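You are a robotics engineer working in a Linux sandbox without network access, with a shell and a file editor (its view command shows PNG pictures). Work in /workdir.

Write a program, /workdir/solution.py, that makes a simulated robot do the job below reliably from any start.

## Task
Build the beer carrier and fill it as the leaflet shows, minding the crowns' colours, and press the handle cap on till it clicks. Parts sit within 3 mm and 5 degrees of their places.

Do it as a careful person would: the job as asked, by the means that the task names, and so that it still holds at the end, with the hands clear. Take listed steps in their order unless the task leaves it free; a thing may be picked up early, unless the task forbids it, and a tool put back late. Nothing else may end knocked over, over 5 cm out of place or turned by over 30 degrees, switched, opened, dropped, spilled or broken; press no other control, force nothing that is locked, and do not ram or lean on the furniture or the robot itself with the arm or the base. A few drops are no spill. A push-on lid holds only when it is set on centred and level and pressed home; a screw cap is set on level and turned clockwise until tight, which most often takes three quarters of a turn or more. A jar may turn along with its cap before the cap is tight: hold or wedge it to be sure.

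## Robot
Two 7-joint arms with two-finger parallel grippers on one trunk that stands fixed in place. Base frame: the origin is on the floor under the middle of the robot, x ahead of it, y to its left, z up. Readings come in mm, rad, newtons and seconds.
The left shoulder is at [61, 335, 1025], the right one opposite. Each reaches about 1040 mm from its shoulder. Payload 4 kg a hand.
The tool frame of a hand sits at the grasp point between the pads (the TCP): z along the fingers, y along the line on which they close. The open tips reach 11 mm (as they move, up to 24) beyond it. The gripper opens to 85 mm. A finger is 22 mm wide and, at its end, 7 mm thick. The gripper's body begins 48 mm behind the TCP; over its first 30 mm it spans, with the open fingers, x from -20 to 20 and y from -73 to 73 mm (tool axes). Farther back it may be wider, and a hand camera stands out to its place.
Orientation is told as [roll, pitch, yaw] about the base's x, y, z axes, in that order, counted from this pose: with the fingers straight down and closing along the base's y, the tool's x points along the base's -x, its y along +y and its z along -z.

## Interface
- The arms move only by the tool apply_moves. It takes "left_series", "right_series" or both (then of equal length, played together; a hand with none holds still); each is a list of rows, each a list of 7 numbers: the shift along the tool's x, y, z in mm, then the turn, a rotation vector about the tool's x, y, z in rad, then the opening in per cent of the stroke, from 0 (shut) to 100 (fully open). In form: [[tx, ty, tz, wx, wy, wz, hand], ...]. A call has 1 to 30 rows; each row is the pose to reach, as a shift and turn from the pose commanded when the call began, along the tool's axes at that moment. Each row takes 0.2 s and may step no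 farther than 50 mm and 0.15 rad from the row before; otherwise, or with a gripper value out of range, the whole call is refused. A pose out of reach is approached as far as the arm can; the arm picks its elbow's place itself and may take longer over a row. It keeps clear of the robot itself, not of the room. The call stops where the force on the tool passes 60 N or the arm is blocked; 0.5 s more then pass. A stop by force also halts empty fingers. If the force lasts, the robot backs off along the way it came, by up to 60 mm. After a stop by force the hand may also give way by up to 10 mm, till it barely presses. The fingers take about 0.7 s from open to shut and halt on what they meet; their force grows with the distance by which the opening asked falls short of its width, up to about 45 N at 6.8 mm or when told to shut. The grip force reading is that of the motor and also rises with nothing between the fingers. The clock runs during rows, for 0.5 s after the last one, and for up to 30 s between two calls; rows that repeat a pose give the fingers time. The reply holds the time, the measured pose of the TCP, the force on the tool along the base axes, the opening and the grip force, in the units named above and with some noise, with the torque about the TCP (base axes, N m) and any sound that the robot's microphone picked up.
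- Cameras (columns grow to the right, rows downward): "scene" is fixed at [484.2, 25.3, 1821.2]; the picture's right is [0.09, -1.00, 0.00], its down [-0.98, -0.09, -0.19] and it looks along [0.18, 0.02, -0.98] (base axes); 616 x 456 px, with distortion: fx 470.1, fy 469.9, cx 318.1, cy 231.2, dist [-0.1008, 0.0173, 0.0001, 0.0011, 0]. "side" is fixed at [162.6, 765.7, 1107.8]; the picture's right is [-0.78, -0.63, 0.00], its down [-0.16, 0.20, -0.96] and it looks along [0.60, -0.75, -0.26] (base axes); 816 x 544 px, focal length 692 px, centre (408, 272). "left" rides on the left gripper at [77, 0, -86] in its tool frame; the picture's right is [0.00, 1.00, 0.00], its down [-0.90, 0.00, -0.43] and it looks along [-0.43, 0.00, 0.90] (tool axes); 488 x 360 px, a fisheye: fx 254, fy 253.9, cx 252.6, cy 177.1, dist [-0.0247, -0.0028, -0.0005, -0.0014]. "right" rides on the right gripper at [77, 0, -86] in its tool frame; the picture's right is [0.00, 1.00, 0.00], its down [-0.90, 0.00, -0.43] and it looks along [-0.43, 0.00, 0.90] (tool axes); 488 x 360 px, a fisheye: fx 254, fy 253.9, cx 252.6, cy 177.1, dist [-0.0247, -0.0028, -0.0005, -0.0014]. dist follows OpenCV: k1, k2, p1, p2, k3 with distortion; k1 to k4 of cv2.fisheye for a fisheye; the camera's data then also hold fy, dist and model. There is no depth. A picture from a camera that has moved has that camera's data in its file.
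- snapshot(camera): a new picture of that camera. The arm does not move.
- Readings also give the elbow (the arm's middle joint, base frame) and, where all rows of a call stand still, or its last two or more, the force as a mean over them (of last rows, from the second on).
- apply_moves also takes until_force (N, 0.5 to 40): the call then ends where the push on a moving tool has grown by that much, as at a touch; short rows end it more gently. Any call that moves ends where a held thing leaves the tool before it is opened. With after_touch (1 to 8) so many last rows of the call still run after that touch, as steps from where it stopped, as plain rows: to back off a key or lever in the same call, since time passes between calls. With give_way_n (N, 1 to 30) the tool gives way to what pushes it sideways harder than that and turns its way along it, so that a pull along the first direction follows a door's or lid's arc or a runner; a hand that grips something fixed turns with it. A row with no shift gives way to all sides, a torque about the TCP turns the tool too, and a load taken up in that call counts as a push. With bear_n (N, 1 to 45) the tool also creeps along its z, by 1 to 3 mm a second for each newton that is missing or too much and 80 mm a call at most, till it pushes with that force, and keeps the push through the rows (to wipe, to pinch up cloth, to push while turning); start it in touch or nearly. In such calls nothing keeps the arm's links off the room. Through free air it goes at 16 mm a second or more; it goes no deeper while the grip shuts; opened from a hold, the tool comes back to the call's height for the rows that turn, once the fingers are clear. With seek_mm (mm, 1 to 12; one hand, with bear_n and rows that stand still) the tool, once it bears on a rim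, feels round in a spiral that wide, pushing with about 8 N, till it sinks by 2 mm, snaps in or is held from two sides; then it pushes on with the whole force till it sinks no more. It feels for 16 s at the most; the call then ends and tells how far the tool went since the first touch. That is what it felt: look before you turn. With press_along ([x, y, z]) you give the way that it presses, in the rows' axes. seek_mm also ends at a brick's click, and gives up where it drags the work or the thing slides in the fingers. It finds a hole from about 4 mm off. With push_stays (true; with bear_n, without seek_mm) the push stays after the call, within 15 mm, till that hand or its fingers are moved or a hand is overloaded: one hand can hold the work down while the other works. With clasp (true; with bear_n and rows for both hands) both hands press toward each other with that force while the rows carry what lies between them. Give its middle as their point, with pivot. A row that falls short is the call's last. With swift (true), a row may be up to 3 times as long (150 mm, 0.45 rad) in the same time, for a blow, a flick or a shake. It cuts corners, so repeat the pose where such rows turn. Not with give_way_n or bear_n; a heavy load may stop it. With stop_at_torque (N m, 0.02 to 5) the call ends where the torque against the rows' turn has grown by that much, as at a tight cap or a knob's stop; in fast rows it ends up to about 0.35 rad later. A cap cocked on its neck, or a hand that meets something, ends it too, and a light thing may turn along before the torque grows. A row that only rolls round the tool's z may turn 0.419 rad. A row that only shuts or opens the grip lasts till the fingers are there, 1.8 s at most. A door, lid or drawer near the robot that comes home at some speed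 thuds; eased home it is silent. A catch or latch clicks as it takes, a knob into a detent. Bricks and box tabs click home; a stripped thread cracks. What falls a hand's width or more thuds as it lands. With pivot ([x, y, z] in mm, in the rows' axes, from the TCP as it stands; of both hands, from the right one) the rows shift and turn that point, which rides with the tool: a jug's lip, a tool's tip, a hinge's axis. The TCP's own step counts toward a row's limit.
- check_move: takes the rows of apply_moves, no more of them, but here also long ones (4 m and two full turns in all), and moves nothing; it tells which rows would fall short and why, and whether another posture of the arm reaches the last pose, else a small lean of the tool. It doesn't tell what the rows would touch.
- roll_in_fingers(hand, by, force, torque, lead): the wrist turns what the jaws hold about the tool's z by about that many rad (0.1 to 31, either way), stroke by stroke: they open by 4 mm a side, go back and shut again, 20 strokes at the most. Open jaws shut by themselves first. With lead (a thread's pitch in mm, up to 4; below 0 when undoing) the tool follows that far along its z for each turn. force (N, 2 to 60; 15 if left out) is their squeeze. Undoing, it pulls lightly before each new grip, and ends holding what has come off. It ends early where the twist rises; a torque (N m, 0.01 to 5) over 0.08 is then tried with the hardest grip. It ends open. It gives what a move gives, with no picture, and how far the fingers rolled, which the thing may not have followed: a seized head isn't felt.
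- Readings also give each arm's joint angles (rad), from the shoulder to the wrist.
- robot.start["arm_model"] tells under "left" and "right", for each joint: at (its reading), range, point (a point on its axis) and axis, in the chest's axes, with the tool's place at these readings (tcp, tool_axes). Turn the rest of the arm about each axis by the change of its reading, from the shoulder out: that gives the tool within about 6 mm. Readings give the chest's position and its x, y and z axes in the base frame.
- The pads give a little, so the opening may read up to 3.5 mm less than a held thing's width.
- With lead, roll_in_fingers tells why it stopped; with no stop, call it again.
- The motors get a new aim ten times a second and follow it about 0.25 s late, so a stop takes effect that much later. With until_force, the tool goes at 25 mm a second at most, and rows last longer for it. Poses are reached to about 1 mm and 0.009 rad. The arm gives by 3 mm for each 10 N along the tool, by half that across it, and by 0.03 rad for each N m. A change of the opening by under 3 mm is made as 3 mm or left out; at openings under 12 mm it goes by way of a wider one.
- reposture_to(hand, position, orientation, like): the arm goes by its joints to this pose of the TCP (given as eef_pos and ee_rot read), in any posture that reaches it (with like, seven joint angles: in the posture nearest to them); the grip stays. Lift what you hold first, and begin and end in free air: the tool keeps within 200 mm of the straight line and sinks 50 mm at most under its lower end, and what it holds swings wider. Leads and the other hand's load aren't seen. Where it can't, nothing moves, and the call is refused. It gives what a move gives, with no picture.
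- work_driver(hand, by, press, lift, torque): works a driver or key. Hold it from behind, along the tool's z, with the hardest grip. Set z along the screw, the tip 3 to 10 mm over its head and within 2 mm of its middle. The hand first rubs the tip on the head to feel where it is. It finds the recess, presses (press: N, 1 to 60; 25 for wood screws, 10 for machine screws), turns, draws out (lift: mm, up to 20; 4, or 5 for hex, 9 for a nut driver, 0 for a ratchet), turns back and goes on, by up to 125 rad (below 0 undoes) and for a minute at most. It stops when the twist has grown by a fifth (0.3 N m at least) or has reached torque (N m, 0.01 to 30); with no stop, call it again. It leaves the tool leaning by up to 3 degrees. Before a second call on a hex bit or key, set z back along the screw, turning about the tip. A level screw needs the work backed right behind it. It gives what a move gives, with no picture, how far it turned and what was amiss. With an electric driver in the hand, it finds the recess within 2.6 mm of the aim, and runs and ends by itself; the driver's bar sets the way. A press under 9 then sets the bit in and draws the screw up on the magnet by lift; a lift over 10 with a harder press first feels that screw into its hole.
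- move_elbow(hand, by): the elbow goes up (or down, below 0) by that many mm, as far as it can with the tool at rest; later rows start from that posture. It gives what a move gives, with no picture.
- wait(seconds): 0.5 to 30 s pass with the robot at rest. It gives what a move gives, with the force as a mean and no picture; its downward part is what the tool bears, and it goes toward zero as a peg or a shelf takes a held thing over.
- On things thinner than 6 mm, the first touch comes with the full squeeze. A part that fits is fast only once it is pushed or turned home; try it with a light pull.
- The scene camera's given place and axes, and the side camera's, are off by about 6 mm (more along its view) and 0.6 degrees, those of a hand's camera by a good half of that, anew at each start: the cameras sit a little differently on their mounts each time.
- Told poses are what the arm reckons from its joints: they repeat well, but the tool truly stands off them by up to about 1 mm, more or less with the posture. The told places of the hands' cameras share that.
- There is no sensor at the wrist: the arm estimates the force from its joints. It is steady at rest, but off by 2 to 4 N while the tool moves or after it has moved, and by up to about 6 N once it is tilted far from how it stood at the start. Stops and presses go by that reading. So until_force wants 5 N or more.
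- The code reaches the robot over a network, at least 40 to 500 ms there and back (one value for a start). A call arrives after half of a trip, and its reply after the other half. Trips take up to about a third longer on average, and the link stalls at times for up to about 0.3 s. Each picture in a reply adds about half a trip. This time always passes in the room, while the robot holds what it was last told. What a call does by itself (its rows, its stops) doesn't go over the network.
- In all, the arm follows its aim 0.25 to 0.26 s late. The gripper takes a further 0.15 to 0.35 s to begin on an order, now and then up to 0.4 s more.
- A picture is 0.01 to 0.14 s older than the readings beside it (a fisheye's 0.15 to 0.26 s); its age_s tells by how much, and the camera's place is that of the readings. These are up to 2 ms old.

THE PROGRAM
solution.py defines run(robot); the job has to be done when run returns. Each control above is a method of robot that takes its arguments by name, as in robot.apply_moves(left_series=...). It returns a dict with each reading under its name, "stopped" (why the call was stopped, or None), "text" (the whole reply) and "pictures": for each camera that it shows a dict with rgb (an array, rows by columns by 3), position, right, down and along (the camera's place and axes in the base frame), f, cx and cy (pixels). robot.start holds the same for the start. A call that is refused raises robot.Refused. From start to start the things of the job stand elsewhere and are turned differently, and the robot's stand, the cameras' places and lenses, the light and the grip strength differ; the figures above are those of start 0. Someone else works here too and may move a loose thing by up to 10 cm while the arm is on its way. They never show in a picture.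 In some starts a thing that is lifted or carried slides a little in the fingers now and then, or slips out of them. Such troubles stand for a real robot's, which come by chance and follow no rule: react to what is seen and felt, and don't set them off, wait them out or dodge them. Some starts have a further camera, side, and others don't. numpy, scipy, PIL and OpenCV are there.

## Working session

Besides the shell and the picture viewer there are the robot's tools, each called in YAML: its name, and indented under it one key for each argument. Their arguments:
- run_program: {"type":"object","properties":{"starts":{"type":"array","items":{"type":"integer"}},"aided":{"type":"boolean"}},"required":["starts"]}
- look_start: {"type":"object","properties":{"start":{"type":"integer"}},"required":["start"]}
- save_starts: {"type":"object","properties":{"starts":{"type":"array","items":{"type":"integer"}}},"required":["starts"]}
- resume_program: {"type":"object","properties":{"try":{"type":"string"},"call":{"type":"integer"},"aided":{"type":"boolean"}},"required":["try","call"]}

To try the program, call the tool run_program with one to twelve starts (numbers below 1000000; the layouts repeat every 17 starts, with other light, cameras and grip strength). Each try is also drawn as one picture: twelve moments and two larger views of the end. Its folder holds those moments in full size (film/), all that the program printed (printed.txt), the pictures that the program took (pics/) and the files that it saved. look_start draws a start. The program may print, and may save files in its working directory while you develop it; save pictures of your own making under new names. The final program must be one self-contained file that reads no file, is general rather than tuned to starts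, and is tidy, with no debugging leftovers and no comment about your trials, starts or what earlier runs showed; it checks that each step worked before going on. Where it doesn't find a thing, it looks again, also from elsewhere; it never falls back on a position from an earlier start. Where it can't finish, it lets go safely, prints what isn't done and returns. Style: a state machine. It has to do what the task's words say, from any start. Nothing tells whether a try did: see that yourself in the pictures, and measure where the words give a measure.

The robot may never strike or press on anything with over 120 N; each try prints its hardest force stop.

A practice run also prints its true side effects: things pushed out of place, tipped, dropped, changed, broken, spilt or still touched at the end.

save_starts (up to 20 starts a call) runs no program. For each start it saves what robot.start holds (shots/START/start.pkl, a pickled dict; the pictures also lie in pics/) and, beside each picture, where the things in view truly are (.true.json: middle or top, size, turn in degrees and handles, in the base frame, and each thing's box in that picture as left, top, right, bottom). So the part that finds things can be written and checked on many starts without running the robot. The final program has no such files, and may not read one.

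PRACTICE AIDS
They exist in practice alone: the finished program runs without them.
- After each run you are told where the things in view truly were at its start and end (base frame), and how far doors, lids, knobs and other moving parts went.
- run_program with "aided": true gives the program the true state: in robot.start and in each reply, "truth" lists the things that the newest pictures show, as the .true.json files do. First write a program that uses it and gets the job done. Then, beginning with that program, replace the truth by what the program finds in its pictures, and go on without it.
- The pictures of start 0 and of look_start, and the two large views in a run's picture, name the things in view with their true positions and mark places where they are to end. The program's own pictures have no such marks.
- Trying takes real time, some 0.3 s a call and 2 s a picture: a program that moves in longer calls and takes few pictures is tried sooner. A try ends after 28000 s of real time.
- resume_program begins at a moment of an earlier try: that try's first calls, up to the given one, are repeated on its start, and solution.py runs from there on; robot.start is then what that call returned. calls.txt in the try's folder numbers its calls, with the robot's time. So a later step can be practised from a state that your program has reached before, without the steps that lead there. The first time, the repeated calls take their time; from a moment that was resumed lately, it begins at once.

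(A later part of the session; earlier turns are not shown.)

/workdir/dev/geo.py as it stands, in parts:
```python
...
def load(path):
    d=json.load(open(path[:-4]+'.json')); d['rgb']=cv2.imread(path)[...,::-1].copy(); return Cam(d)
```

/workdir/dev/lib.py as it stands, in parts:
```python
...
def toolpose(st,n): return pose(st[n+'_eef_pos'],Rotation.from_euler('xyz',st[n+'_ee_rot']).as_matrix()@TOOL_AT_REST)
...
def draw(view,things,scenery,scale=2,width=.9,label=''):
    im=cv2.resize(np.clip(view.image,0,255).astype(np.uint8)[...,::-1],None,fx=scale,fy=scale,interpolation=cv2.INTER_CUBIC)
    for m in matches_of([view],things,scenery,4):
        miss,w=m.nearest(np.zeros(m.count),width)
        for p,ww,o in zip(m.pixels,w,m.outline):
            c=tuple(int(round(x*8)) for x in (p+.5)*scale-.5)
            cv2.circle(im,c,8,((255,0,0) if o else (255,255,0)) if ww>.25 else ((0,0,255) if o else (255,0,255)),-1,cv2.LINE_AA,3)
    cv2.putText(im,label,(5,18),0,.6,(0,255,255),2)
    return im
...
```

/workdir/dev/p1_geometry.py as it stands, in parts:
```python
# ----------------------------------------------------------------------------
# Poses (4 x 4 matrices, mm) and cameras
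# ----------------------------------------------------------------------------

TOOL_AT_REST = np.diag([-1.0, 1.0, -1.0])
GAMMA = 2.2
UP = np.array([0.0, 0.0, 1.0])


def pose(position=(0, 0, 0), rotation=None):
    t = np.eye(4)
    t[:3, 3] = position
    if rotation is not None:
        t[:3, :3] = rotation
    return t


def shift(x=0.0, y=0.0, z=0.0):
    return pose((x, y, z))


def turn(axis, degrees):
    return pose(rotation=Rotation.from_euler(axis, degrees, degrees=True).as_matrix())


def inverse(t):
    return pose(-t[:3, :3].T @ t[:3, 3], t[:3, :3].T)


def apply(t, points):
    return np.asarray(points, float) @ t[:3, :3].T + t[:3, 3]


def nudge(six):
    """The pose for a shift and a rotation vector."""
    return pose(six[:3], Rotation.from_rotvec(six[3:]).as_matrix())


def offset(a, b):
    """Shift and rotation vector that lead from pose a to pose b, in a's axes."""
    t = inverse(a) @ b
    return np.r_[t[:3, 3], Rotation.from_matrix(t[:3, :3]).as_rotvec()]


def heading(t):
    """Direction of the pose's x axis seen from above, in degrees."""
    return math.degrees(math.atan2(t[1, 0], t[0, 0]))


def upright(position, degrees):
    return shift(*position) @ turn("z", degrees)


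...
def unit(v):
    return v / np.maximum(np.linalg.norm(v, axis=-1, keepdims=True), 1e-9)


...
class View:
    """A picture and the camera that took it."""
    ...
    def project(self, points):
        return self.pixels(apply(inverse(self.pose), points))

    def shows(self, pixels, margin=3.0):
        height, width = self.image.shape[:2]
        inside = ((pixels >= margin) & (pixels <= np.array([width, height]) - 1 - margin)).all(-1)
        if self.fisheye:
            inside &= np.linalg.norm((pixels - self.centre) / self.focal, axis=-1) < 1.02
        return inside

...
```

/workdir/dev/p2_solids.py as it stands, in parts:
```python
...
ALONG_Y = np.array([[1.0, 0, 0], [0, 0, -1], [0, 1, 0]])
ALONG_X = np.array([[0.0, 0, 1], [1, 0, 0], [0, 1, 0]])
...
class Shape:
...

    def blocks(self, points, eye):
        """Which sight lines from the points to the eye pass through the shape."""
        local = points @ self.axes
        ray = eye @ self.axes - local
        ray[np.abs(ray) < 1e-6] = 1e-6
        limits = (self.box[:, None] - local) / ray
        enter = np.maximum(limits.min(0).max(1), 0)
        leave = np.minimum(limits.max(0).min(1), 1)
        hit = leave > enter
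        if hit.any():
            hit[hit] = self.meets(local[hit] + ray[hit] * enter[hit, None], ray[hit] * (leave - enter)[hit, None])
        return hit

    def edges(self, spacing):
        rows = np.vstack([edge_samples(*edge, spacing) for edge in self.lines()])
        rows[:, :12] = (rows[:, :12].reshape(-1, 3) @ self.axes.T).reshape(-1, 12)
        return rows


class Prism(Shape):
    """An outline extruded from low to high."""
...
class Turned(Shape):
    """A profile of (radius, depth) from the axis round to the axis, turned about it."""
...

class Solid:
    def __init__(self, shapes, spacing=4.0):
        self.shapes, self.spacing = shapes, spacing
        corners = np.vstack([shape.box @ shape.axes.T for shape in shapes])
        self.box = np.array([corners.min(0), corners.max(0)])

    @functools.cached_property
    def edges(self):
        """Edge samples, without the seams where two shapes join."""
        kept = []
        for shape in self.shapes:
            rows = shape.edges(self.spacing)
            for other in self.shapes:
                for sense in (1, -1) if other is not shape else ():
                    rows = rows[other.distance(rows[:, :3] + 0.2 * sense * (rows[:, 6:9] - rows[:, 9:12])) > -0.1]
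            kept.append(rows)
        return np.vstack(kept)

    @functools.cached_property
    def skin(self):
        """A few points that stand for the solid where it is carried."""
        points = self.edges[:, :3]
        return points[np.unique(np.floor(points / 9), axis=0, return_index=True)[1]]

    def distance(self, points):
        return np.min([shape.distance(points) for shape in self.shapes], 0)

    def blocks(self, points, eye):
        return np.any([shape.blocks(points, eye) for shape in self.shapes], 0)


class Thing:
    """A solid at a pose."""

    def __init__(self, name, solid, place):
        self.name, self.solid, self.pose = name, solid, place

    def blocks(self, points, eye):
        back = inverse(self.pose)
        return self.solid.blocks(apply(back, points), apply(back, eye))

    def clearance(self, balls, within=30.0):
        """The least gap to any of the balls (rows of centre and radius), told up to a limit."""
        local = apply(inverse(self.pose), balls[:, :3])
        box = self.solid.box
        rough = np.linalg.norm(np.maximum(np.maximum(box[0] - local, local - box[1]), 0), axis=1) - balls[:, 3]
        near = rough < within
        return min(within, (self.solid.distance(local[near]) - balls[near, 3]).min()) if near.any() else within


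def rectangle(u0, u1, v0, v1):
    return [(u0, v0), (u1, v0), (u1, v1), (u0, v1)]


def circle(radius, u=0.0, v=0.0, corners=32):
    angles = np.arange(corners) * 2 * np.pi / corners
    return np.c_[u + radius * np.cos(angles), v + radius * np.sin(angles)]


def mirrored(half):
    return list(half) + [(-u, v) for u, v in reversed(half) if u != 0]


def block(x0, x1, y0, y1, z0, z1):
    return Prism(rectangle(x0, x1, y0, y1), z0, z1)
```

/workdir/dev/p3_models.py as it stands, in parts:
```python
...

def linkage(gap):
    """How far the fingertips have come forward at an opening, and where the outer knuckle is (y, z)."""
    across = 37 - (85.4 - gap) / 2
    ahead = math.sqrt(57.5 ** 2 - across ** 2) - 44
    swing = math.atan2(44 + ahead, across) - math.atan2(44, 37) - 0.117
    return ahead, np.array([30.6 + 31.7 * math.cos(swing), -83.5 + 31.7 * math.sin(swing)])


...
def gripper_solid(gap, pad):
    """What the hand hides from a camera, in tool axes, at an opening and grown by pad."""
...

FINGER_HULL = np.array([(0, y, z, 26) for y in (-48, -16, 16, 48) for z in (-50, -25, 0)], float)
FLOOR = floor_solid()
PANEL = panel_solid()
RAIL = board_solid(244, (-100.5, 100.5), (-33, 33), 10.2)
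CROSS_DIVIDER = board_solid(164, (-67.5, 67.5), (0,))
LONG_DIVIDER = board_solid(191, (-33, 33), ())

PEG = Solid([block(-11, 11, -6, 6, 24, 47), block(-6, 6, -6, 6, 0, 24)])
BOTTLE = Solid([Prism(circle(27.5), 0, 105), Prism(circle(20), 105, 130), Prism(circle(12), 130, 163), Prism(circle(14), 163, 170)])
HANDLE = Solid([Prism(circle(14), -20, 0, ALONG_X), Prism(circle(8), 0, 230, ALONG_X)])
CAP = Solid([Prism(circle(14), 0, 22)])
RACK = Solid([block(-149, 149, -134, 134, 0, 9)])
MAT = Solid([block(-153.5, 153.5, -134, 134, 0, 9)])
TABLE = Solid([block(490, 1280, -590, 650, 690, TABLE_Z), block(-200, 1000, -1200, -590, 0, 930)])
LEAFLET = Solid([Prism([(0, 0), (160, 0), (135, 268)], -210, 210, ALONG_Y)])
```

View /workdir/v/a.png

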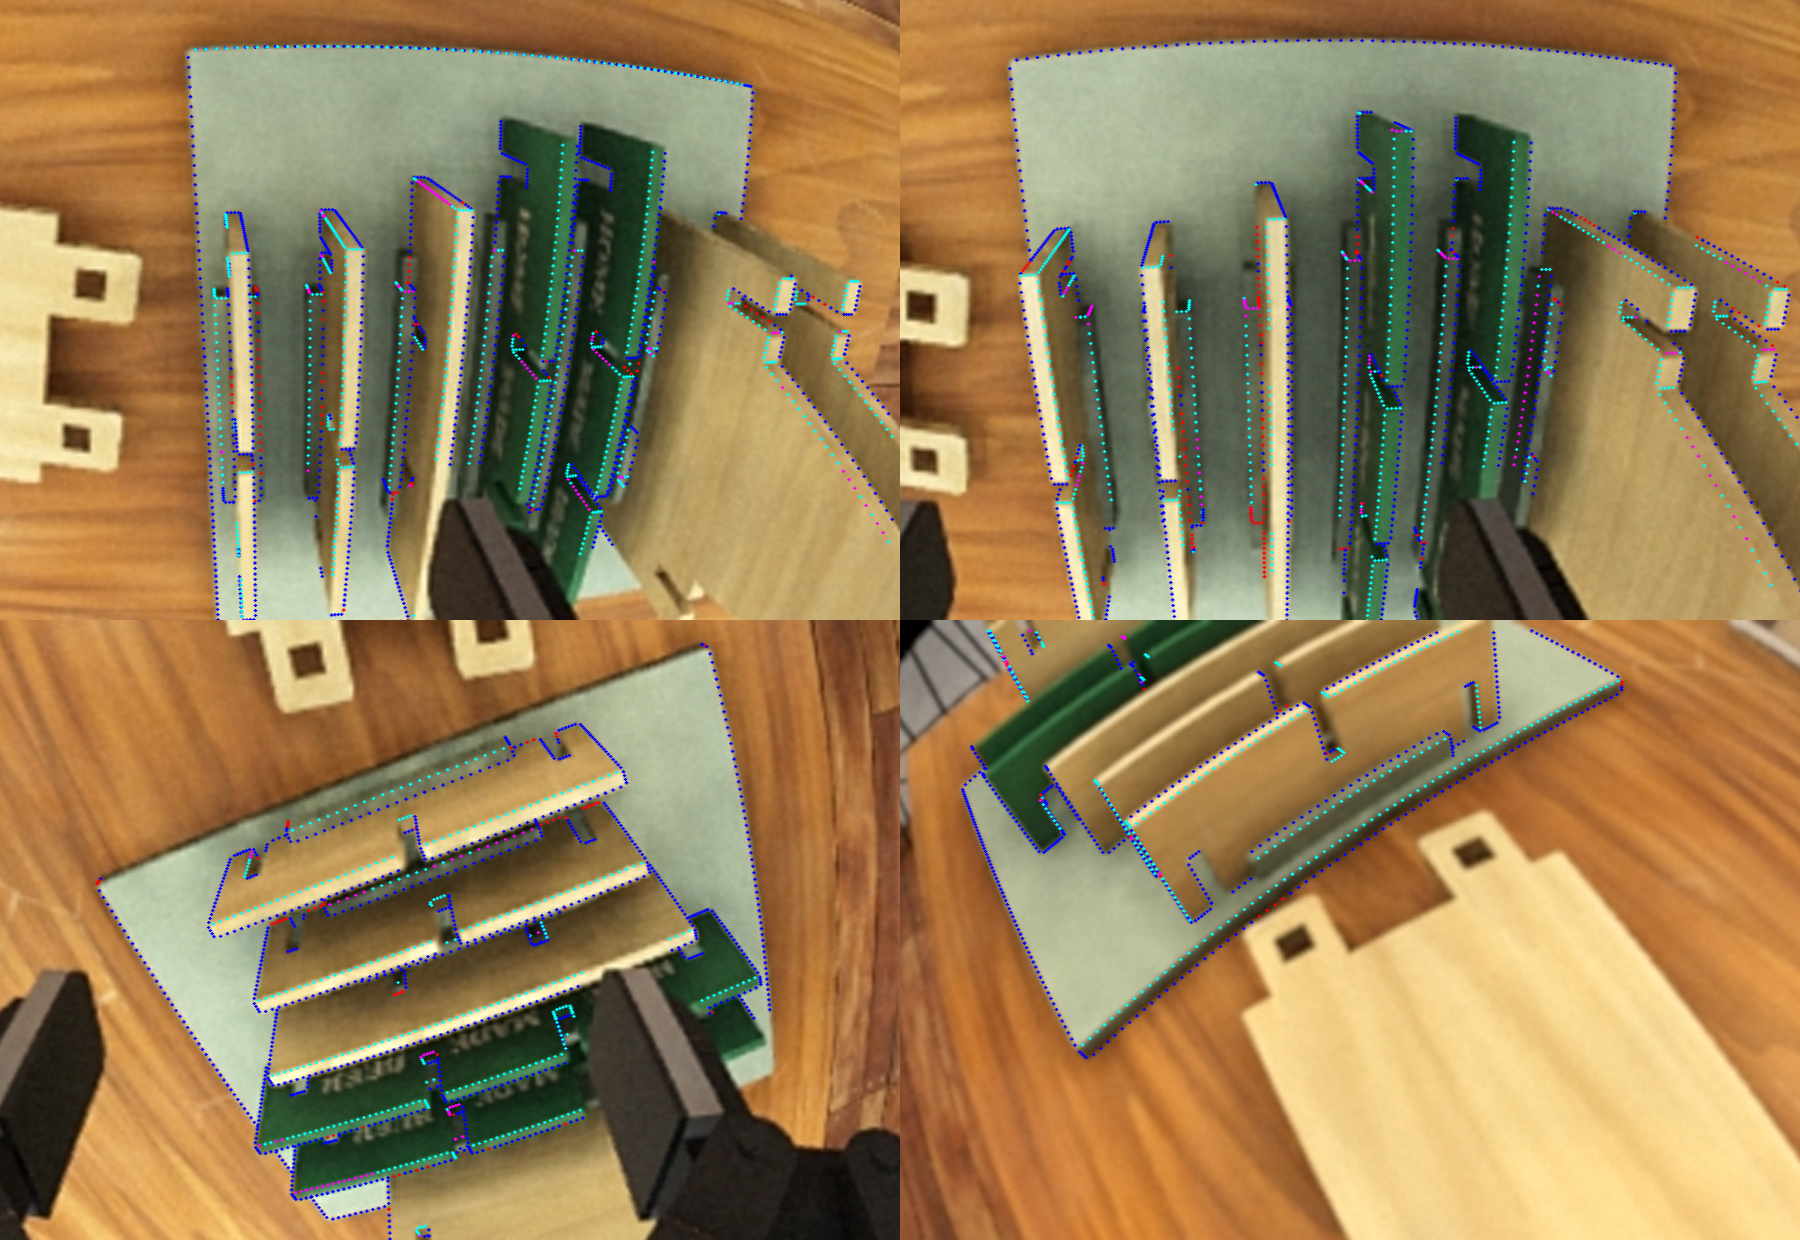

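View /workdir/v/b.png

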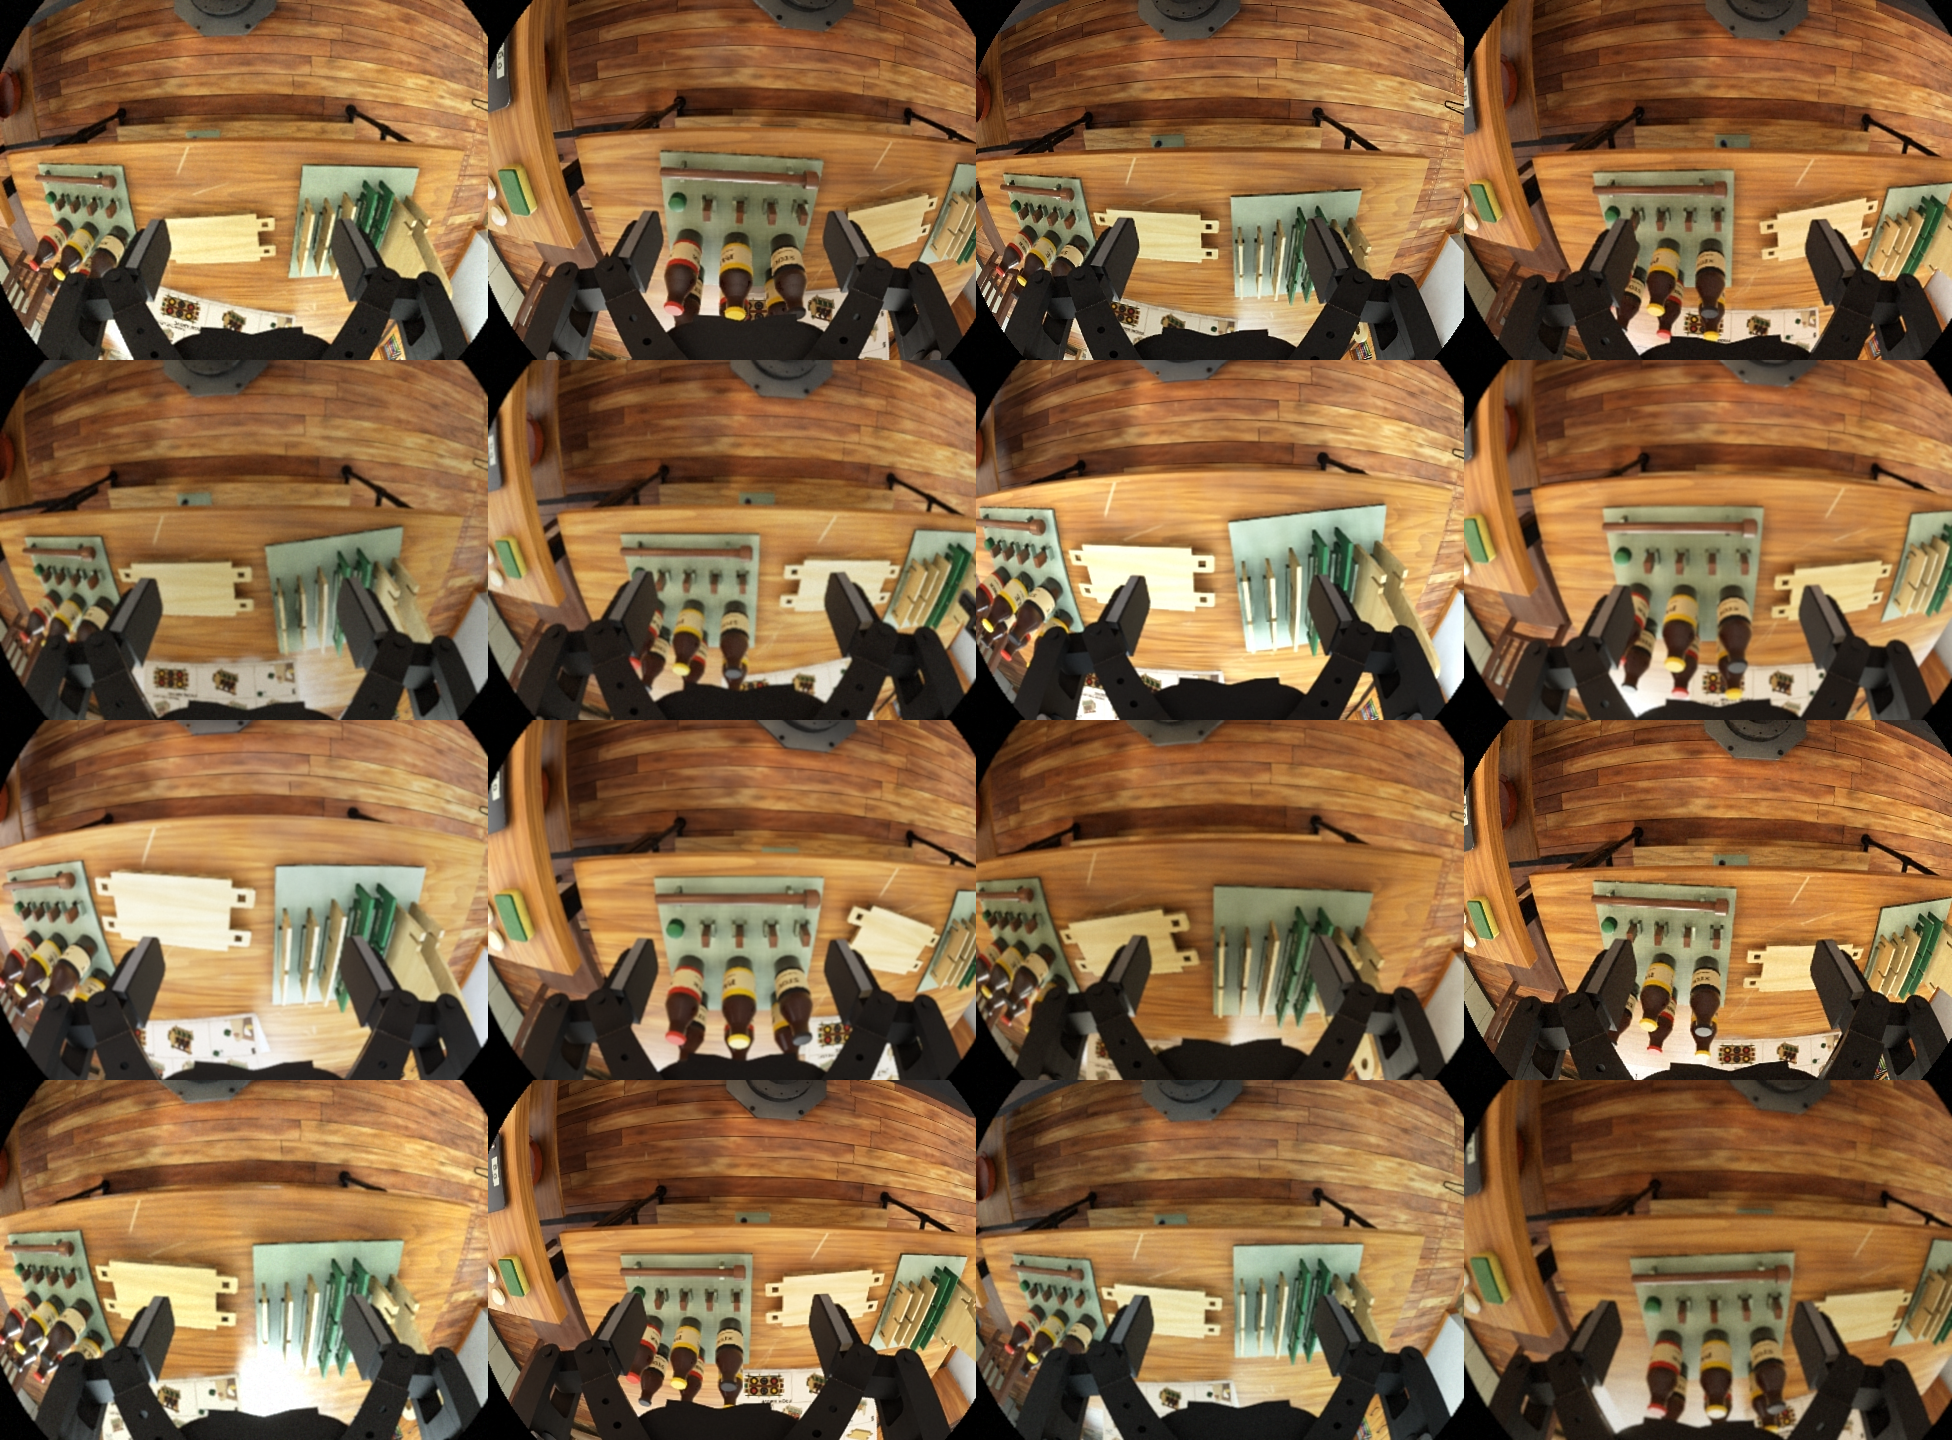

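```bash
cd /workdir/dev; mkdir -p old; cp p*.py old/; python3 - <<'E'
s=open('p2_solids.py').read()
s=s.replace('''class Solid:
    def __init__(self, shapes, spacing=4.0):
        self.shapes, self.spacing = shapes, spacing
''','''class Solid:
    """A union of shapes; crisp tells from their points which edges show well in pictures."""

    def __init__(self, shapes, spacing=4.0, crisp=None):
        self.shapes, self.spacing, self.crisp = shapes, spacing, crisp
''').replace('''            kept.append(rows)
        return np.vstack(kept)
''','''            kept.append(rows)
        rows = np.vstack(kept)
        return rows if self.crisp is None else rows[self.crisp(*rows[:, :3].T)]
''').replace('''        points = self.edges[:, :3]
''','''        points = np.vstack([shape.edges(10.0)[:, :3] for shape in self.shapes])
''')
a=s.index('class Thing:'); b=s.index('    def blocks(self, points, eye):\n        back')
s=s[:a]+'''class Thing:
    """A solid at a pose, and where it is expected: within its play of a seat on its anchor."""

    def __init__(self, name, solid, place=None):
        self.name, self.solid, self.pose = name, solid, np.eye(4) if place is None else place
        self.anchor, self.riders = None, []
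        self.seat, self.play, self.pivot = self.pose, np.zeros(6), np.eye(4)

    def rest_on(self, anchor, seat, play, pivot=np.eye(4)):
        """Without an anchor the seat is in the base frame; the play holds along and about the pivot's axes."""
        if self.anchor is not None:
            self.anchor.riders.remove(self)
        self.anchor, self.seat, self.play, self.pivot = anchor, seat, np.array(play, float), pivot
        if anchor is not None:
            anchor.riders.append(self)
        return self

    @property
    def expected(self):
        return self.seat if self.anchor is None else self.anchor.pose @ self.seat

    @property
    def family(self):
        return [self] + [thing for rider in self.riders for thing in rider.family]

    def move_to(self, place):
        change = place @ inverse(self.pose)
        for thing in self.family:
            moved = change @ thing.pose
            thing.pose = pose(moved[:3, 3], Rotation.from_matrix(moved[:3, :3]).as_matrix())

'''+s[b:]
open('p2_solids.py','w').write(s)

s=open('p1_geometry.py').read()
s=s.replace('''def heading(t):''','''def carried_over(t):
    """The matrix that turns a small nudge of a pose into that of the pose followed by t."""
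    back = t[:3, :3].T
    return np.block([[back, back @ np.cross(np.eye(3), t[:3, 3]).T], [np.zeros((3, 3)), back]])


def heading(t):''')
s=s.replace('''    def shows(self, pixels''','''    @functools.cached_property
    def ridges(self):
        """For each of eight directions, how much each pixel looks like lying near an edge that runs so."""
        soft = cv2.GaussianBlur(self.image, (0, 0), 1.0)
        gain = np.sqrt(130 / (soft.mean(-1) + 30)) / 8
        across, down = cv2.Sobel(soft, cv2.CV_32F, 1, 0), cv2.Sobel(soft, cv2.CV_32F, 0, 1)
        sizes = [gain * np.linalg.norm(down * math.cos(a) - across * math.sin(a), axis=-1)
                 for a in np.arange(8) * math.pi / 8]
        maps = []
        for i, size in enumerate(sizes):
            clean = np.maximum(size - sizes[i - 4], 0)
            near = cv2.GaussianBlur(cv2.dilate(clean ** 2 / (clean ** 2 + 7.0 ** 2), np.ones((3, 3))), (0, 0), 1.5)
            maps.append(near - 0.6 * cv2.GaussianBlur(near, (0, 0), 10))
        return np.array(maps)

    def shows(self, pixels''')
open('p1_geometry.py','w').write(s)

s=open('p3_models.py').read()
a=s.index('def linkage'); b=s.index('FINGER_HULL')
new='''# ----------------------------------------------------------------------------
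# The kit's parts and the gripper
# ----------------------------------------------------------------------------

TABLE_Z = 740.0
PANEL_Y, RAIL_X, CROSS_Y, BOARD_Z, HANDLE_Z = 101.2, 67.1, 33.1, 40.0, 222.0
TENON_X, PEG_Y, FLOOR_TOP = 36.0, 112.5, 24.0
TRAY_TOP = 8.7
RACK_ROWS = (119.4, 77.3, 35.3, -3.7, -42.8, -81.8, -120.7)
PEG_ROWS, PEG_COLUMN = (105.3, 53.0, 0.8, -51.5), -68.3


def floor_solid():
    """The floor in the carrier's frame: x away from the robot, y to its left."""
    quarter = [(63, 96.5), (51, 96.5), (51, 128), (49, 132), (23, 132), (21, 128), (21, 96.5)]
    half = [(x, -y) for x, y in reversed(quarter)] + quarter
    holes = [rectangle(x - 6.6, x + 6.6, y - 6.5, y + 6.5) for x in (TENON_X, -TENON_X) for y in (PEG_Y, -PEG_Y)]
    return Solid([Prism(mirrored(half), 15, FLOOR_TOP, holes=holes), block(-50, 50, -85, 85, 0, 15)],
                 crisp=lambda x, y, z: (np.abs(y) < 128) & (z > 14.5))


def panel_solid():
    crown = [(25 * math.cos(a), HANDLE_Z + 25 * math.sin(a)) for a in np.radians(np.linspace(12.5, 90, 8))[:-1]]
    slot = [(RAIL_X + 3.5, 100), (RAIL_X + 3.5, 70), (RAIL_X - 3.5, 70), (RAIL_X - 3.5, 100)]
    half = [(85, 0), (85, 100)] + slot + [(52, 100)] + crown + [(0, HANDLE_Z + 25)]
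    holes = [rectangle(x - 15.5, x + 15.5, 14.5, 24.5) for x in (TENON_X, -TENON_X)]
    return Solid([Prism(mirrored(half), -4.5, 4.5, ALONG_Y, holes + [circle(9.5, 0, HANDLE_Z)])])


def board_solid(length, from_below, from_above, gap_below=7.2):
    border = [(-length / 2, 0)]
    for x in from_below:
        border += [(x - gap_below / 2, 0), (x - gap_below / 2, 30), (x + gap_below / 2, 30), (x + gap_below / 2, 0)]
    border += [(length / 2, 0), (length / 2, 60)]
    for x in reversed(from_above):
        border += [(x + 3.9, 60), (x + 3.6, 30), (x - 3.6, 30), (x - 3.9, 60)]
    return Solid([Prism(border + [(-length / 2, 60)], -3, 3, ALONG_Y)])


def tray_solid(length, holders):
    """A base with pairs of holder strips, each given by middle, length, half gap and height."""
    strips = [block(x - long / 2, x + long / 2, y + side * gap, y + side * (gap + 5.5), 8, 8 + height)
              for x, y, long, gap, height in holders for side in (1, -1)]
    return Solid([block(-length / 2, length / 2, -135, 135, 0, 8)] + strips, 6.0, crisp=lambda x, y, z: (z > 7) & (z < 9) & (
        np.maximum(np.abs(x) / length * 2, np.abs(y) / 135) > 0.99))


'''
tail='''FINGER_HULL = np.array([(0, y, z, 26) for y in (-48, -16, 16, 48) for z in (-50, -25, 0)], float)
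FLOOR = floor_solid()
PANEL = panel_solid()
RAIL = board_solid(244, (-PANEL_Y, PANEL_Y), (-CROSS_Y, CROSS_Y), 10.2)
CROSS_DIVIDER = board_solid(164, (-RAIL_X, RAIL_X), (0,))
LONG_DIVIDER = board_solid(191, (-CROSS_Y, CROSS_Y), ())
PEG = Solid([Prism(mirrored([(6, 0), (6, 19), (11, 19), (11, 47)]), -6, 6, ALONG_Y)], crisp=lambda x, y, z: z > 2)
BOTTLE = Solid([Turned([(0, 0), (27.4, 0), (27.4, 104), (20.3, 122), (12.7, 141), (12.7, 162), (14.5, 162),
                        (14.1, 170), (0, 170)])], 8.0)
HANDLE = Solid([Turned([(0, -22), (11, -22), (15, -18), (15, 0), (9, 0), (9, 227.5), (6.5, 231), (0, 231)], ALONG_X)])
CAP = Solid([Turned([(0, 18), (9.5, 18), (10.2, 0), (15, 0), (15, 18.7), (11.4, 22.3), (0, 22.3)])])
RACK = tray_solid(300, [(0, y, long, gap, 14) for y, long, gap in
                        zip(RACK_ROWS, (126, 126, 135, 135, 115, 100, 100), (4.8, 4.8, 3.3, 3.3, 3.3, 3.3, 3.3))])
MAT = tray_solid(310, [(PEG_COLUMN, y, 26, 6.9, 16) for y in PEG_ROWS] + [(-129, y, 8, 0, 20) for y in ()])
'''
open('p3_models.py','w').write(new+s[a:b]+tail)
E
cat > p4_fitting.py <<'E'
# ----------------------------------------------------------------------------
# Fitting solids to the edges in pictures
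# ----------------------------------------------------------------------------

PROFILE_STEP = 0.5


def visible_edges(view, thing, scenery):
    """The thing's edge samples that the view shows, and which of them are on its outline."""
    rows, eye = thing.solid.edges, view.pose[:3, 3]
    sight = unit(apply(inverse(thing.pose), eye) - rows[:, :3])
    faces = np.c_[(sight * rows[:, 6:9]).sum(1), (sight * rows[:, 9:12]).sum(1)] > 0
    outline = faces[:, 0] != faces[:, 1]
    seen = outline | (faces[:, 0] & (rows[:, 12] > 0))
    rows, outline, sight = rows[seen], outline[seen], sight[seen]
    seen = view.shows(view.project(apply(thing.pose, rows[:, :3])))
    lifted = apply(thing.pose, rows[:, :3] + 0.15 * (rows[:, 6:9] + rows[:, 9:12]) + 0.3 * sight)
    for other in [thing] + [t for t in scenery if t is not thing]:
        if seen.any():
            seen[seen] = ~other.blocks(lifted[seen], eye)
    return rows[seen], outline[seen]


class EdgeMatch:
    """The visible edge samples of one thing in one view, with the picture's contrast across them."""

    def __init__(self, view, thing, scenery):
        self.view, self.thing = view, thing
        rows, outline = visible_edges(view, thing, view.hands + scenery)
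        pixels = view.project(apply(thing.pose, rows[:, :3]))
        along = view.project(apply(thing.pose, rows[:, :3] + 0.5 * rows[:, 3:6])) - pixels
        keep = np.linalg.norm(along, axis=1) > 0.06
        along = unit(along)
        normal = np.c_[-along[:, 1], along[:, 0]]
        keep &= ~self.crowded(pixels, along, normal, outline)
        self.local, self.pixels, self.along, self.normal = rows[keep, :3], pixels[keep], along[keep], normal[keep]
        self.outline, self.count = outline[keep], int(keep.sum())

    @staticmethod
    def crowded(pixels, along, normal, outline):
        """Samples so close beside a parallel edge that the two blur into one."""
        across = np.abs(normal @ pixels.T - (normal * pixels).sum(1)[:, None])
        beside = (np.abs(along @ pixels.T - (along * pixels).sum(1)[:, None]) < 4) & (np.abs(along @ along.T) > 0.95)
        differs = outline[None] != outline[:, None]
        return (beside & (across < 2.5) & (across > 0.6) & (differs | (across > 1.2))).any(1)

    def read_profiles(self, reach):
        """Edges are placed in linear light, where blur does not shift them, and rated as they look."""
        self.steps = np.arange(-reach, reach + 0.01, PROFILE_STEP)
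        wide = np.arange(-reach - 1, reach + 1.01, PROFILE_STEP)
        line = self.pixels[:, None] + wide[:, None] * self.normal[:, None]
        light = np.maximum(sum(self.view.light(line + s * self.along[:, None]) for s in (-1.2, 0, 1.2)) / 3, 0)
        colour = 255 * light ** (1 / GAMMA)
        size, look = (np.linalg.norm(c[:, 4:] - c[:, :-4] + c[:, 3:-1] - c[:, 1:-3], axis=-1) / 3
                      for c in (light, colour))
        look = look * np.sqrt(130 / (colour[:, 2:-2].mean(-1) + 30))
        nearby = cv2.dilate(look.astype(np.float32), np.ones((1, 11), np.uint8))[:, 1:-1]
        before, here, after, look = size[:, :-2], size[:, 1:-1], size[:, 2:], look[:, 1:-1]
        peak = (here >= before) & (here > after) & (look > 3.0) & (look > 0.4 * nearby)
        bend = np.minimum(before - 2 * here + after, -1e-9)
        self.places = self.steps[1:-1] + PROFILE_STEP * np.clip((before - after) / (2 * bend), -0.5, 0.5)
        self.strength = peak * look ** 2 / (look ** 2 + 9.0 ** 2)
        return self

    def slopes(self):
        """Normal offsets at the present poses, and their change with the thing's and the camera's pose."""
        to_camera = inverse(self.view.pose) @ self.thing.pose
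        local = apply(to_camera, self.local)
        pixels = self.view.pixels(local)
        moved = self.view.pixels(local[:, None] + 0.05 * np.eye(3))
        by_camera = ((moved - pixels[:, None]) * self.normal[:, None]).sum(-1) / 0.05
        by_thing = by_camera @ to_camera[:3, :3]
        return (((pixels - self.pixels) * self.normal).sum(1),
                np.c_[by_thing, np.cross(self.local, by_thing)],
                -np.c_[by_camera, np.cross(local, by_camera)])

    def nearest(self, offsets, width):
        """For each sample the miss to the likeliest edge near the offset, and that edge's weight."""
        miss = self.places - offsets[:, None]
        weight = self.strength * np.exp(-0.5 * (miss / width) ** 2)
        best = weight.argmax(1)[:, None]
        return np.take_along_axis(miss, best, 1)[:, 0], np.take_along_axis(weight, best, 1)[:, 0]

    def evidence(self, width):
        """How much each place on the profiles looks like an edge, above that profile's average."""
        span = int(3 * width / PROFILE_STEP)
        padded = np.pad(self.strength, ((0, 0), (span + 1, span + 1))).astype(np.float32)
        spread = np.max([math.exp(-0.5 * ((i - span) * PROFILE_STEP / width) ** 2) * padded[:, i:i + len(self.steps)]
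                         for i in range(2 * span + 1)], 0)
        return spread - spread.mean(1, keepdims=True)


def matches_of(views, things, scenery):
    found = [EdgeMatch(view, thing, scenery) for view in views for thing in things]
    return [match for match in found if match.count >= 4]


def search(views, thing, scenery, spans, width=1.3):
    """Move the thing with its riders to the best of a grid of poses; spans are half ranges at its pivot."""
    spans, frame = np.asarray(spans, float), thing.pose @ thing.pivot
    matches = matches_of(views, thing.family, scenery)
    if not matches:
        return
    speeds = [m.slopes()[1] @ carried_over(inverse(frame) @ m.thing.pose) * spans for m in matches]
    sizes = np.abs(np.vstack(speeds))
    reach = float(np.clip(np.ceil(np.percentile(sizes.sum(1), 90)) + 3, 5, 60))
    counts = np.ceil(np.percentile(sizes, 90, axis=0) / (1.2 * width))
    while np.prod(2 * counts + 1) > 12000:
        counts, width = np.ceil(counts * 0.8 - 0.2), width / 0.8
    axes = [np.linspace(-1, 1, 2 * int(n) + 1) if n else np.zeros(1) for n in counts]
    grid = np.stack(np.meshgrid(*axes, indexing="ij"), -1).reshape(-1, 6).astype(np.float32)
    score, stride = np.zeros(len(grid), np.float32), math.ceil(len(sizes) / 900)
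    for match, speed in zip(matches, speeds):
        table = np.pad(match.read_profiles(reach).evidence(width)[::stride], ((0, 0), (1, 1)))
        index = grid @ (speed[::stride].T / PROFILE_STEP).astype(np.float32) + (reach / PROFILE_STEP + 1.5)
        score += table[np.arange(len(table)), np.clip(index.astype(np.int32), 0, table.shape[1] - 1)].sum(1)
    score -= 0.03 * score.max() * (grid ** 2).sum(1)
    thing.move_to(frame @ nudge(grid[score.argmax()] * spans) @ inverse(thing.pivot))


def sweep(views, thing, stances, corners, step=6.0, keep=5):
    """The likeliest poses of a thing and its riders: each stance is tried all over a level rectangle."""
    before, peaks = thing.pose, []
    low, high = np.array(corners, float)
    tiles = np.maximum(np.round((high - low) / 130), 1)
    size = (high - low) / tiles
    shifts = np.stack(np.meshgrid(*[np.arange(-s / 2, s / 2, step) for s in size], [0.0]), -1).reshape(-1, 3)
    for tile in itertools.product(*[range(int(n)) for n in tiles]):
        middle = shift(*(low + (np.array(tile) + 0.5) * size))
        for stance in stances:
            thing.move_to(middle @ stance)
            score = sum(outline_scores(view, thing.family, shifts) for view in views)
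            for _ in range(2):
                best = score.argmax()
                peaks.append((score[best], shift(*shifts[best]) @ thing.pose))
                score[np.linalg.norm(shifts - shifts[best], axis=1) < 15] = -np.inf
    thing.move_to(before)
    chosen = []
    for _, place in sorted(peaks, key=lambda peak: -peak[0]):
        gaps = [offset(place, other) for other in chosen]
        if len(chosen) < keep and all(np.linalg.norm(g[:3]) > 12 or np.linalg.norm(g[3:]) > 0.2 for g in gaps):
            chosen.append(place)
    return chosen


def outline_scores(view, things, shifts):
    """How well the things' outlines lie on edges of the view, for each shift."""
    points, ahead = [np.zeros((0, 3))], [np.zeros((0, 3))]
    for thing in things:
        rows, outline = visible_edges(view, thing, things)
        points.append(apply(thing.pose, rows[outline, :3]))
        ahead.append(apply(thing.pose, rows[outline, :3] + rows[outline, 3:6]))
    points, ahead = np.vstack(points), np.vstack(ahead)
    stride = max(1, math.ceil(len(points) / 130))
    points, ahead = points[::stride], ahead[::stride]
    along = view.project(ahead) - view.project(points)
    bins = np.round(np.arctan2(along[:, 1], along[:, 0]) * 8 / np.pi).astype(int) % 8
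    pixels = view.project(points + shifts[:, None])
    inside = view.shows(pixels)
    columns, rows = np.moveaxis(np.round(pixels).astype(int) * inside[..., None], -1, 0)
    return stride * (view.ridges[bins, rows, columns] * inside).sum(1)


def refine(views, things, scenery, mounts=None, widths=(2.0, 1.2, 0.8), view_play=(0.4, 0.0015)):
    """Least-squares fit of the things, each within its play, and of the views to the edges.

    With mounts (by camera name), these are fitted as well."""
    names = sorted({view.name for view in views}) if mounts is not None else []
    slots = {key: 6 * i + np.arange(6) for i, key in enumerate(list(things) + list(views) + names)}
    slack = {view: np.zeros(6) for view in views}
    base = {view: view.pose for view in views}

    def observe(slopes, miss, weight):
        index = np.concatenate([slots[key] for key in slopes])
        matrix = np.hstack(list(slopes.values()))
        normal[np.ix_(index, index)] += (matrix.T * weight) @ matrix
        right[index] += (matrix.T * weight) @ miss

    for width in widths:
        matches = [match.read_profiles(math.ceil(2 * width + 2)) for match in matches_of(views, things, scenery)]
        for _ in range(3):
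            normal, right = np.zeros((6 * len(slots),) * 2), np.zeros(6 * len(slots))
            for thing in things:
                slopes = {thing: carried_over(thing.pivot)}
                if thing.anchor in slots:
                    slopes[thing.anchor] = -carried_over(thing.seat @ thing.pivot)
                observe(slopes, offset(thing.pose @ thing.pivot, thing.expected @ thing.pivot),
                        1 / np.maximum(thing.play, 1e-4) ** 2)
            for view in views:
                observe({view: np.eye(6)}, -slack[view], 1 / np.repeat(view_play, 3) ** 2)
            for name in names:
                observe({name: np.eye(6)}, offset(mounts[name], np.eye(4)), 1 / np.repeat((3.0, 0.006), 3) ** 2)
            for match in matches:
                offsets, by_thing, by_camera = match.slopes()
                miss, weight = match.nearest(offsets, width)
                slopes = {match.thing: by_thing, match.view: by_camera, **({match.view.name: by_camera} if names else {})}
                observe(slopes, miss, weight / 1.0 ** 2)
            step = np.linalg.solve(normal, right)
            for thing in things:
                thing.pose = thing.pose @ nudge(step[slots[thing]])
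            for name in names:
                mounts[name] = mounts[name] @ nudge(step[slots[name]])
            for view in views:
                slack[view] += step[slots[view]]
                view.pose = (view.told @ mounts[view.name] if names else base[view]) @ nudge(slack[view])


def agreement(views, things, scenery):
    """The share of the things' visible outline that lies on edges in the pictures, and its length."""
    weights = [m.read_profiles(4).nearest(np.zeros(m.count), 0.9)[1][m.outline] for m in matches_of(views, things, scenery)]
    weights = np.concatenate(weights + [np.zeros(0)])
    return (float(np.mean(weights > 0.25)) if len(weights) else 0.0), len(weights)
E
sed -i 's/for m in matches_of(\[view\],things,scenery,4):/for m in matches_of([view],things,scenery):\n        m.read_profiles(4)/' lib.py
cat > t4.py <<'E'
from lib import *
import time,sys
LOOSE=(30,30,.3,.001,.001,.3)
def kit():
    floor=Thing('floor',FLOOR); rack=Thing('rack',RACK); mat=Thing('mat',MAT)
    for y,s in zip(RACK_ROWS,(PANEL,PANEL,RAIL,RAIL,LONG_DIVIDER,CROSS_DIVIDER,CROSS_DIVIDER)):
        Thing('part',s,shift(0,y,TRAY_TOP)).rest_on(rack,shift(0,y,TRAY_TOP),(1.5,.4,.3,.005,.002,.003))
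    for y in PEG_ROWS: Thing('peg',PEG,shift(PEG_COLUMN,y,TRAY_TOP)).rest_on(mat,shift(PEG_COLUMN,y,TRAY_TOP),(1.5,.5,.3,.005,.005,.02))
    for x in(20,108.3):
        for y in(90.3,0,-90.3): Thing('b',BOTTLE,shift(x,y,TRAY_TOP)).rest_on(mat,shift(x,y,TRAY_TOP),(2,2,.3,.001,.001,0))
    T=shift(-69,-104.5,TRAY_TOP);Thing('cap',CAP,T).rest_on(mat,T,(2,2,.3,.001,.001,0))
    T=upright((-129,100.3,29.5),-90);Thing('h',HANDLE,T).rest_on(mat,T,(2,1,1,0,.005,.005))
    return floor,rack,mat
ims=[]
for s in range(17):
    st=pickle.load(open(f'../shots/{s}/start.pkl','rb')); tr=json.load(open(f'../shots/{s}/pics/000_scene.true.json'))['things']
    views=[]
    for n in('left','right'):
        v=View(n,st['pictures'][n]); v.hands=[Thing(h,gripper_solid(85,2.5),toolpose(st,h)) for h in('left','right')]; views.append(v)
    out=f'{s}: ';t0=time.time(); K=kit()
    for th,vs,yaws,cor in zip(K,(views[:1],views[:1],views[1:]),(range(-30,31,5),range(-12,13,4),range(-12,13,4)),(((560,-100),(800,160)),((600,240),(800,440)),((600,-380),(800,-180)))):
        best=None
        for c in sweep(vs,th,[upright((0,0,740),a) for a in yaws],cor,keep=3):
            th.move_to(c); th.rest_on(None,c,LOOSE); p0=[v.pose for v in vs]
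            search(vs,th,th.family,(7,7,0,0,0,.06)); refine(vs,th.family,th.family,view_play=(3,.006))
            a=agreement(vs,th.family,th.family); out+=f'{a[0]:.2f} '
            if best is None or a[0]>best[0]: best=(a[0],th.pose.copy())
            for v,p in zip(vs,p0): v.pose=p
        th.move_to(best[1]); out+=f'{th.name} {th.pose[:2,3].round()} {heading(th.pose):.1f} | '
    f=[t for t in tr if t['name']=='carrier floor']
    gap=[(apply(inverse(T.pose),[600,0,0]),) for T in K[1:]]
    ys=[T.pose[1,3]+(600-T.pose[0,3])*T.pose[1,0]-k*135 for T,k in zip(K[1:],(1,-1))]
    print(out,[(t['centre'][:2],t['yaw']+90,t['foot_top_z'][0]) for t in f],'gap',np.round(ys),round(ys[0]-ys[1]),f'{time.time()-t0:.1f}s')
E
python3 t4.py
```

```text
0: 0.63 0.46 0.70 floor [683.  43.] 2.3 | 0.96 0.95 0.62 rack [705. 337.] 2.8 | 0.91 0.52 0.61 mat [ 696. -276.] -3.7 |  [([673.0, 41.0], -9.0, 740.0)] gap [ 197. -135.] 332 2.7s
1: 0.72 0.59 0.44 floor [711.  35.] 4.9 | 0.93 0.93 0.57 rack [699. 346.] -0.5 | 0.91 0.57 0.60 mat [ 691. -284.] -2.6 |  [([710.0, 34.0], 5.0, 740.0)] gap [ 212. -145.] 357 2.6s
2: 0.82 0.71 0.56 floor [683.  29.] 9.4 | 0.85 0.51 0.56 rack [692. 340.] -1.2 | 0.91 0.74 0.58 mat [ 694. -276.] -3.4 |  [([687.0, 32.0], 9.0, 740.0)] gap [ 207. -136.] 343 2.7s
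3: 0.68 0.55 0.55 floor [676.  18.] -2.3 | 0.92 0.92 0.65 rack [732. 314.] 2.5 | 0.93 0.88 0.66 mat [ 699. -275.] -2.8 |  [([676.0, 22.0], -2.0, 740.0)] gap [ 174. -135.] 309 2.6s
4: 0.76 0.45 0.46 floor [661.  40.] 8.8 | 0.97 0.97 0.64 rack [719. 340.] 1.9 | 0.91 0.64 0.60 mat [ 687. -278.] 0.7 |  [([660.0, 44.0], 9.0, 740.0)] gap [ 201. -144.] 346 2.6s
5: 0.70 0.54 0.51 floor [649.  27.] 1.9 | 0.91 0.61 0.40 rack [690. 336.] 8.4 | 0.90 0.57 0.62 mat [ 700. -273.] -0.3 |  [([654.0, 27.0], 2.0, 740.0)] gap [ 187. -137.] 325 2.6s
6: 0.62 0.55 0.44 floor [654.  39.] -2.0 | 0.93 0.93 0.52 rack [683. 334.] -0.7 | 0.82 0.70 0.49 mat [ 696. -277.] -0.3 |  [([656.0, 40.0], -2.0, 740.0)] gap [ 200. -141.] 341 2.6s
7: 0.57 0.43 0.48 floor [674.  23.] -1.4 | 0.94 0.73 0.68 rack [710. 334.] 7.7 | 0.95 0.81 0.49 mat [ 691. -288.] -5.4 |  [([672.0, 23.0], -2.0, 740.0)] gap [ 184. -144.] 329 2.6s
8: 0.64 0.42 0.48 floor [710.  22.] 3.2 | 0.83 0.83 0.83 rack [682. 331.] 5.4 | 0.90 0.58 0.50 mat [ 702. -281.] -0.8 |  [([713.0, 23.0], 3.0, 740.0)] gap [ 189. -144.] 333 2.7s
9: 0.81 0.50 0.50 floor [632.  15.] -5.4 | 0.87 0.49 0.54 rack [711. 319.] 1.5 | 0.93 0.78 0.61 mat [ 713. -279.] 1.0 |  [([640.0, 16.0], -5.0, 740.0)] gap [ 181. -146.] 327 2.7s
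10: 0.61 0.59 0.61 floor [665.  22.] -16.7 | 0.91 0.81 0.54 rack [699. 330.] 0.9 | 0.91 0.66 0.83 mat [ 686. -279.] 0.0 |  [([660.0, 24.0], -17.0, 740.0)] gap [ 194. -144.] 337 2.7s
11: 0.73 0.43 0.50 floor [679.  27.] 9.9 | 0.88 0.56 0.67 rack [724. 326.] -2.1 | 0.89 0.51 0.46 mat [ 703. -273.] -0.1 |  [([677.0, 29.0], 10.0, 740.0)] gap [ 195. -137.] 332 2.7s
12: 0.60 0.63 0.62 floor [694.  28.] -7.1 | 0.91 0.69 0.71 rack [705. 337.] 5.7 | 0.92 0.79 0.56 mat [ 674. -274.] -3.5 |  [([710.0, 26.0], -2.0, 740.0)] gap [ 192. -134.] 326 2.7s
13: 0.64 0.51 0.47 floor [677.  28.] -4.5 | 0.82 0.58 0.70 rack [730. 328.] 2.5 | 0.89 0.59 0.54 mat [ 704. -278.] -2.4 |  [([678.0, 24.0], -5.0, 740.0)] gap [ 188. -139.] 326 2.7s
14: 0.89 0.63 0.54 floor [646.  17.] 4.3 | 0.89 0.61 0.79 rack [702. 324.] -1.3 | 0.88 0.58 0.88 mat [ 705. -287.] -0.1 |  [([648.0, 17.0], 4.0, 740.0)] gap [ 192. -152.] 344 2.7s
15: 0.85 0.45 0.58 floor [684.  24.] -3.9 | 0.95 0.94 0.53 rack [681. 321.] 1.5 | 0.91 0.75 0.51 mat [ 715. -274.] -3.3 |  [([680.0, 21.0], -4.0, 740.0)] gap [ 184. -132.] 316 2.8s
16: 0.64 0.39 0.64 floor [692.  20.] 0.7 | 0.92 0.77 0.66 rack [674. 317.] -1.8 | 0.86 0.53 0.51 mat [ 711. -282.] 2.4 |  [([692.0, 20.0], 1.0, 740.0)] gap [ 184. -152.] 336 2.8s
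```

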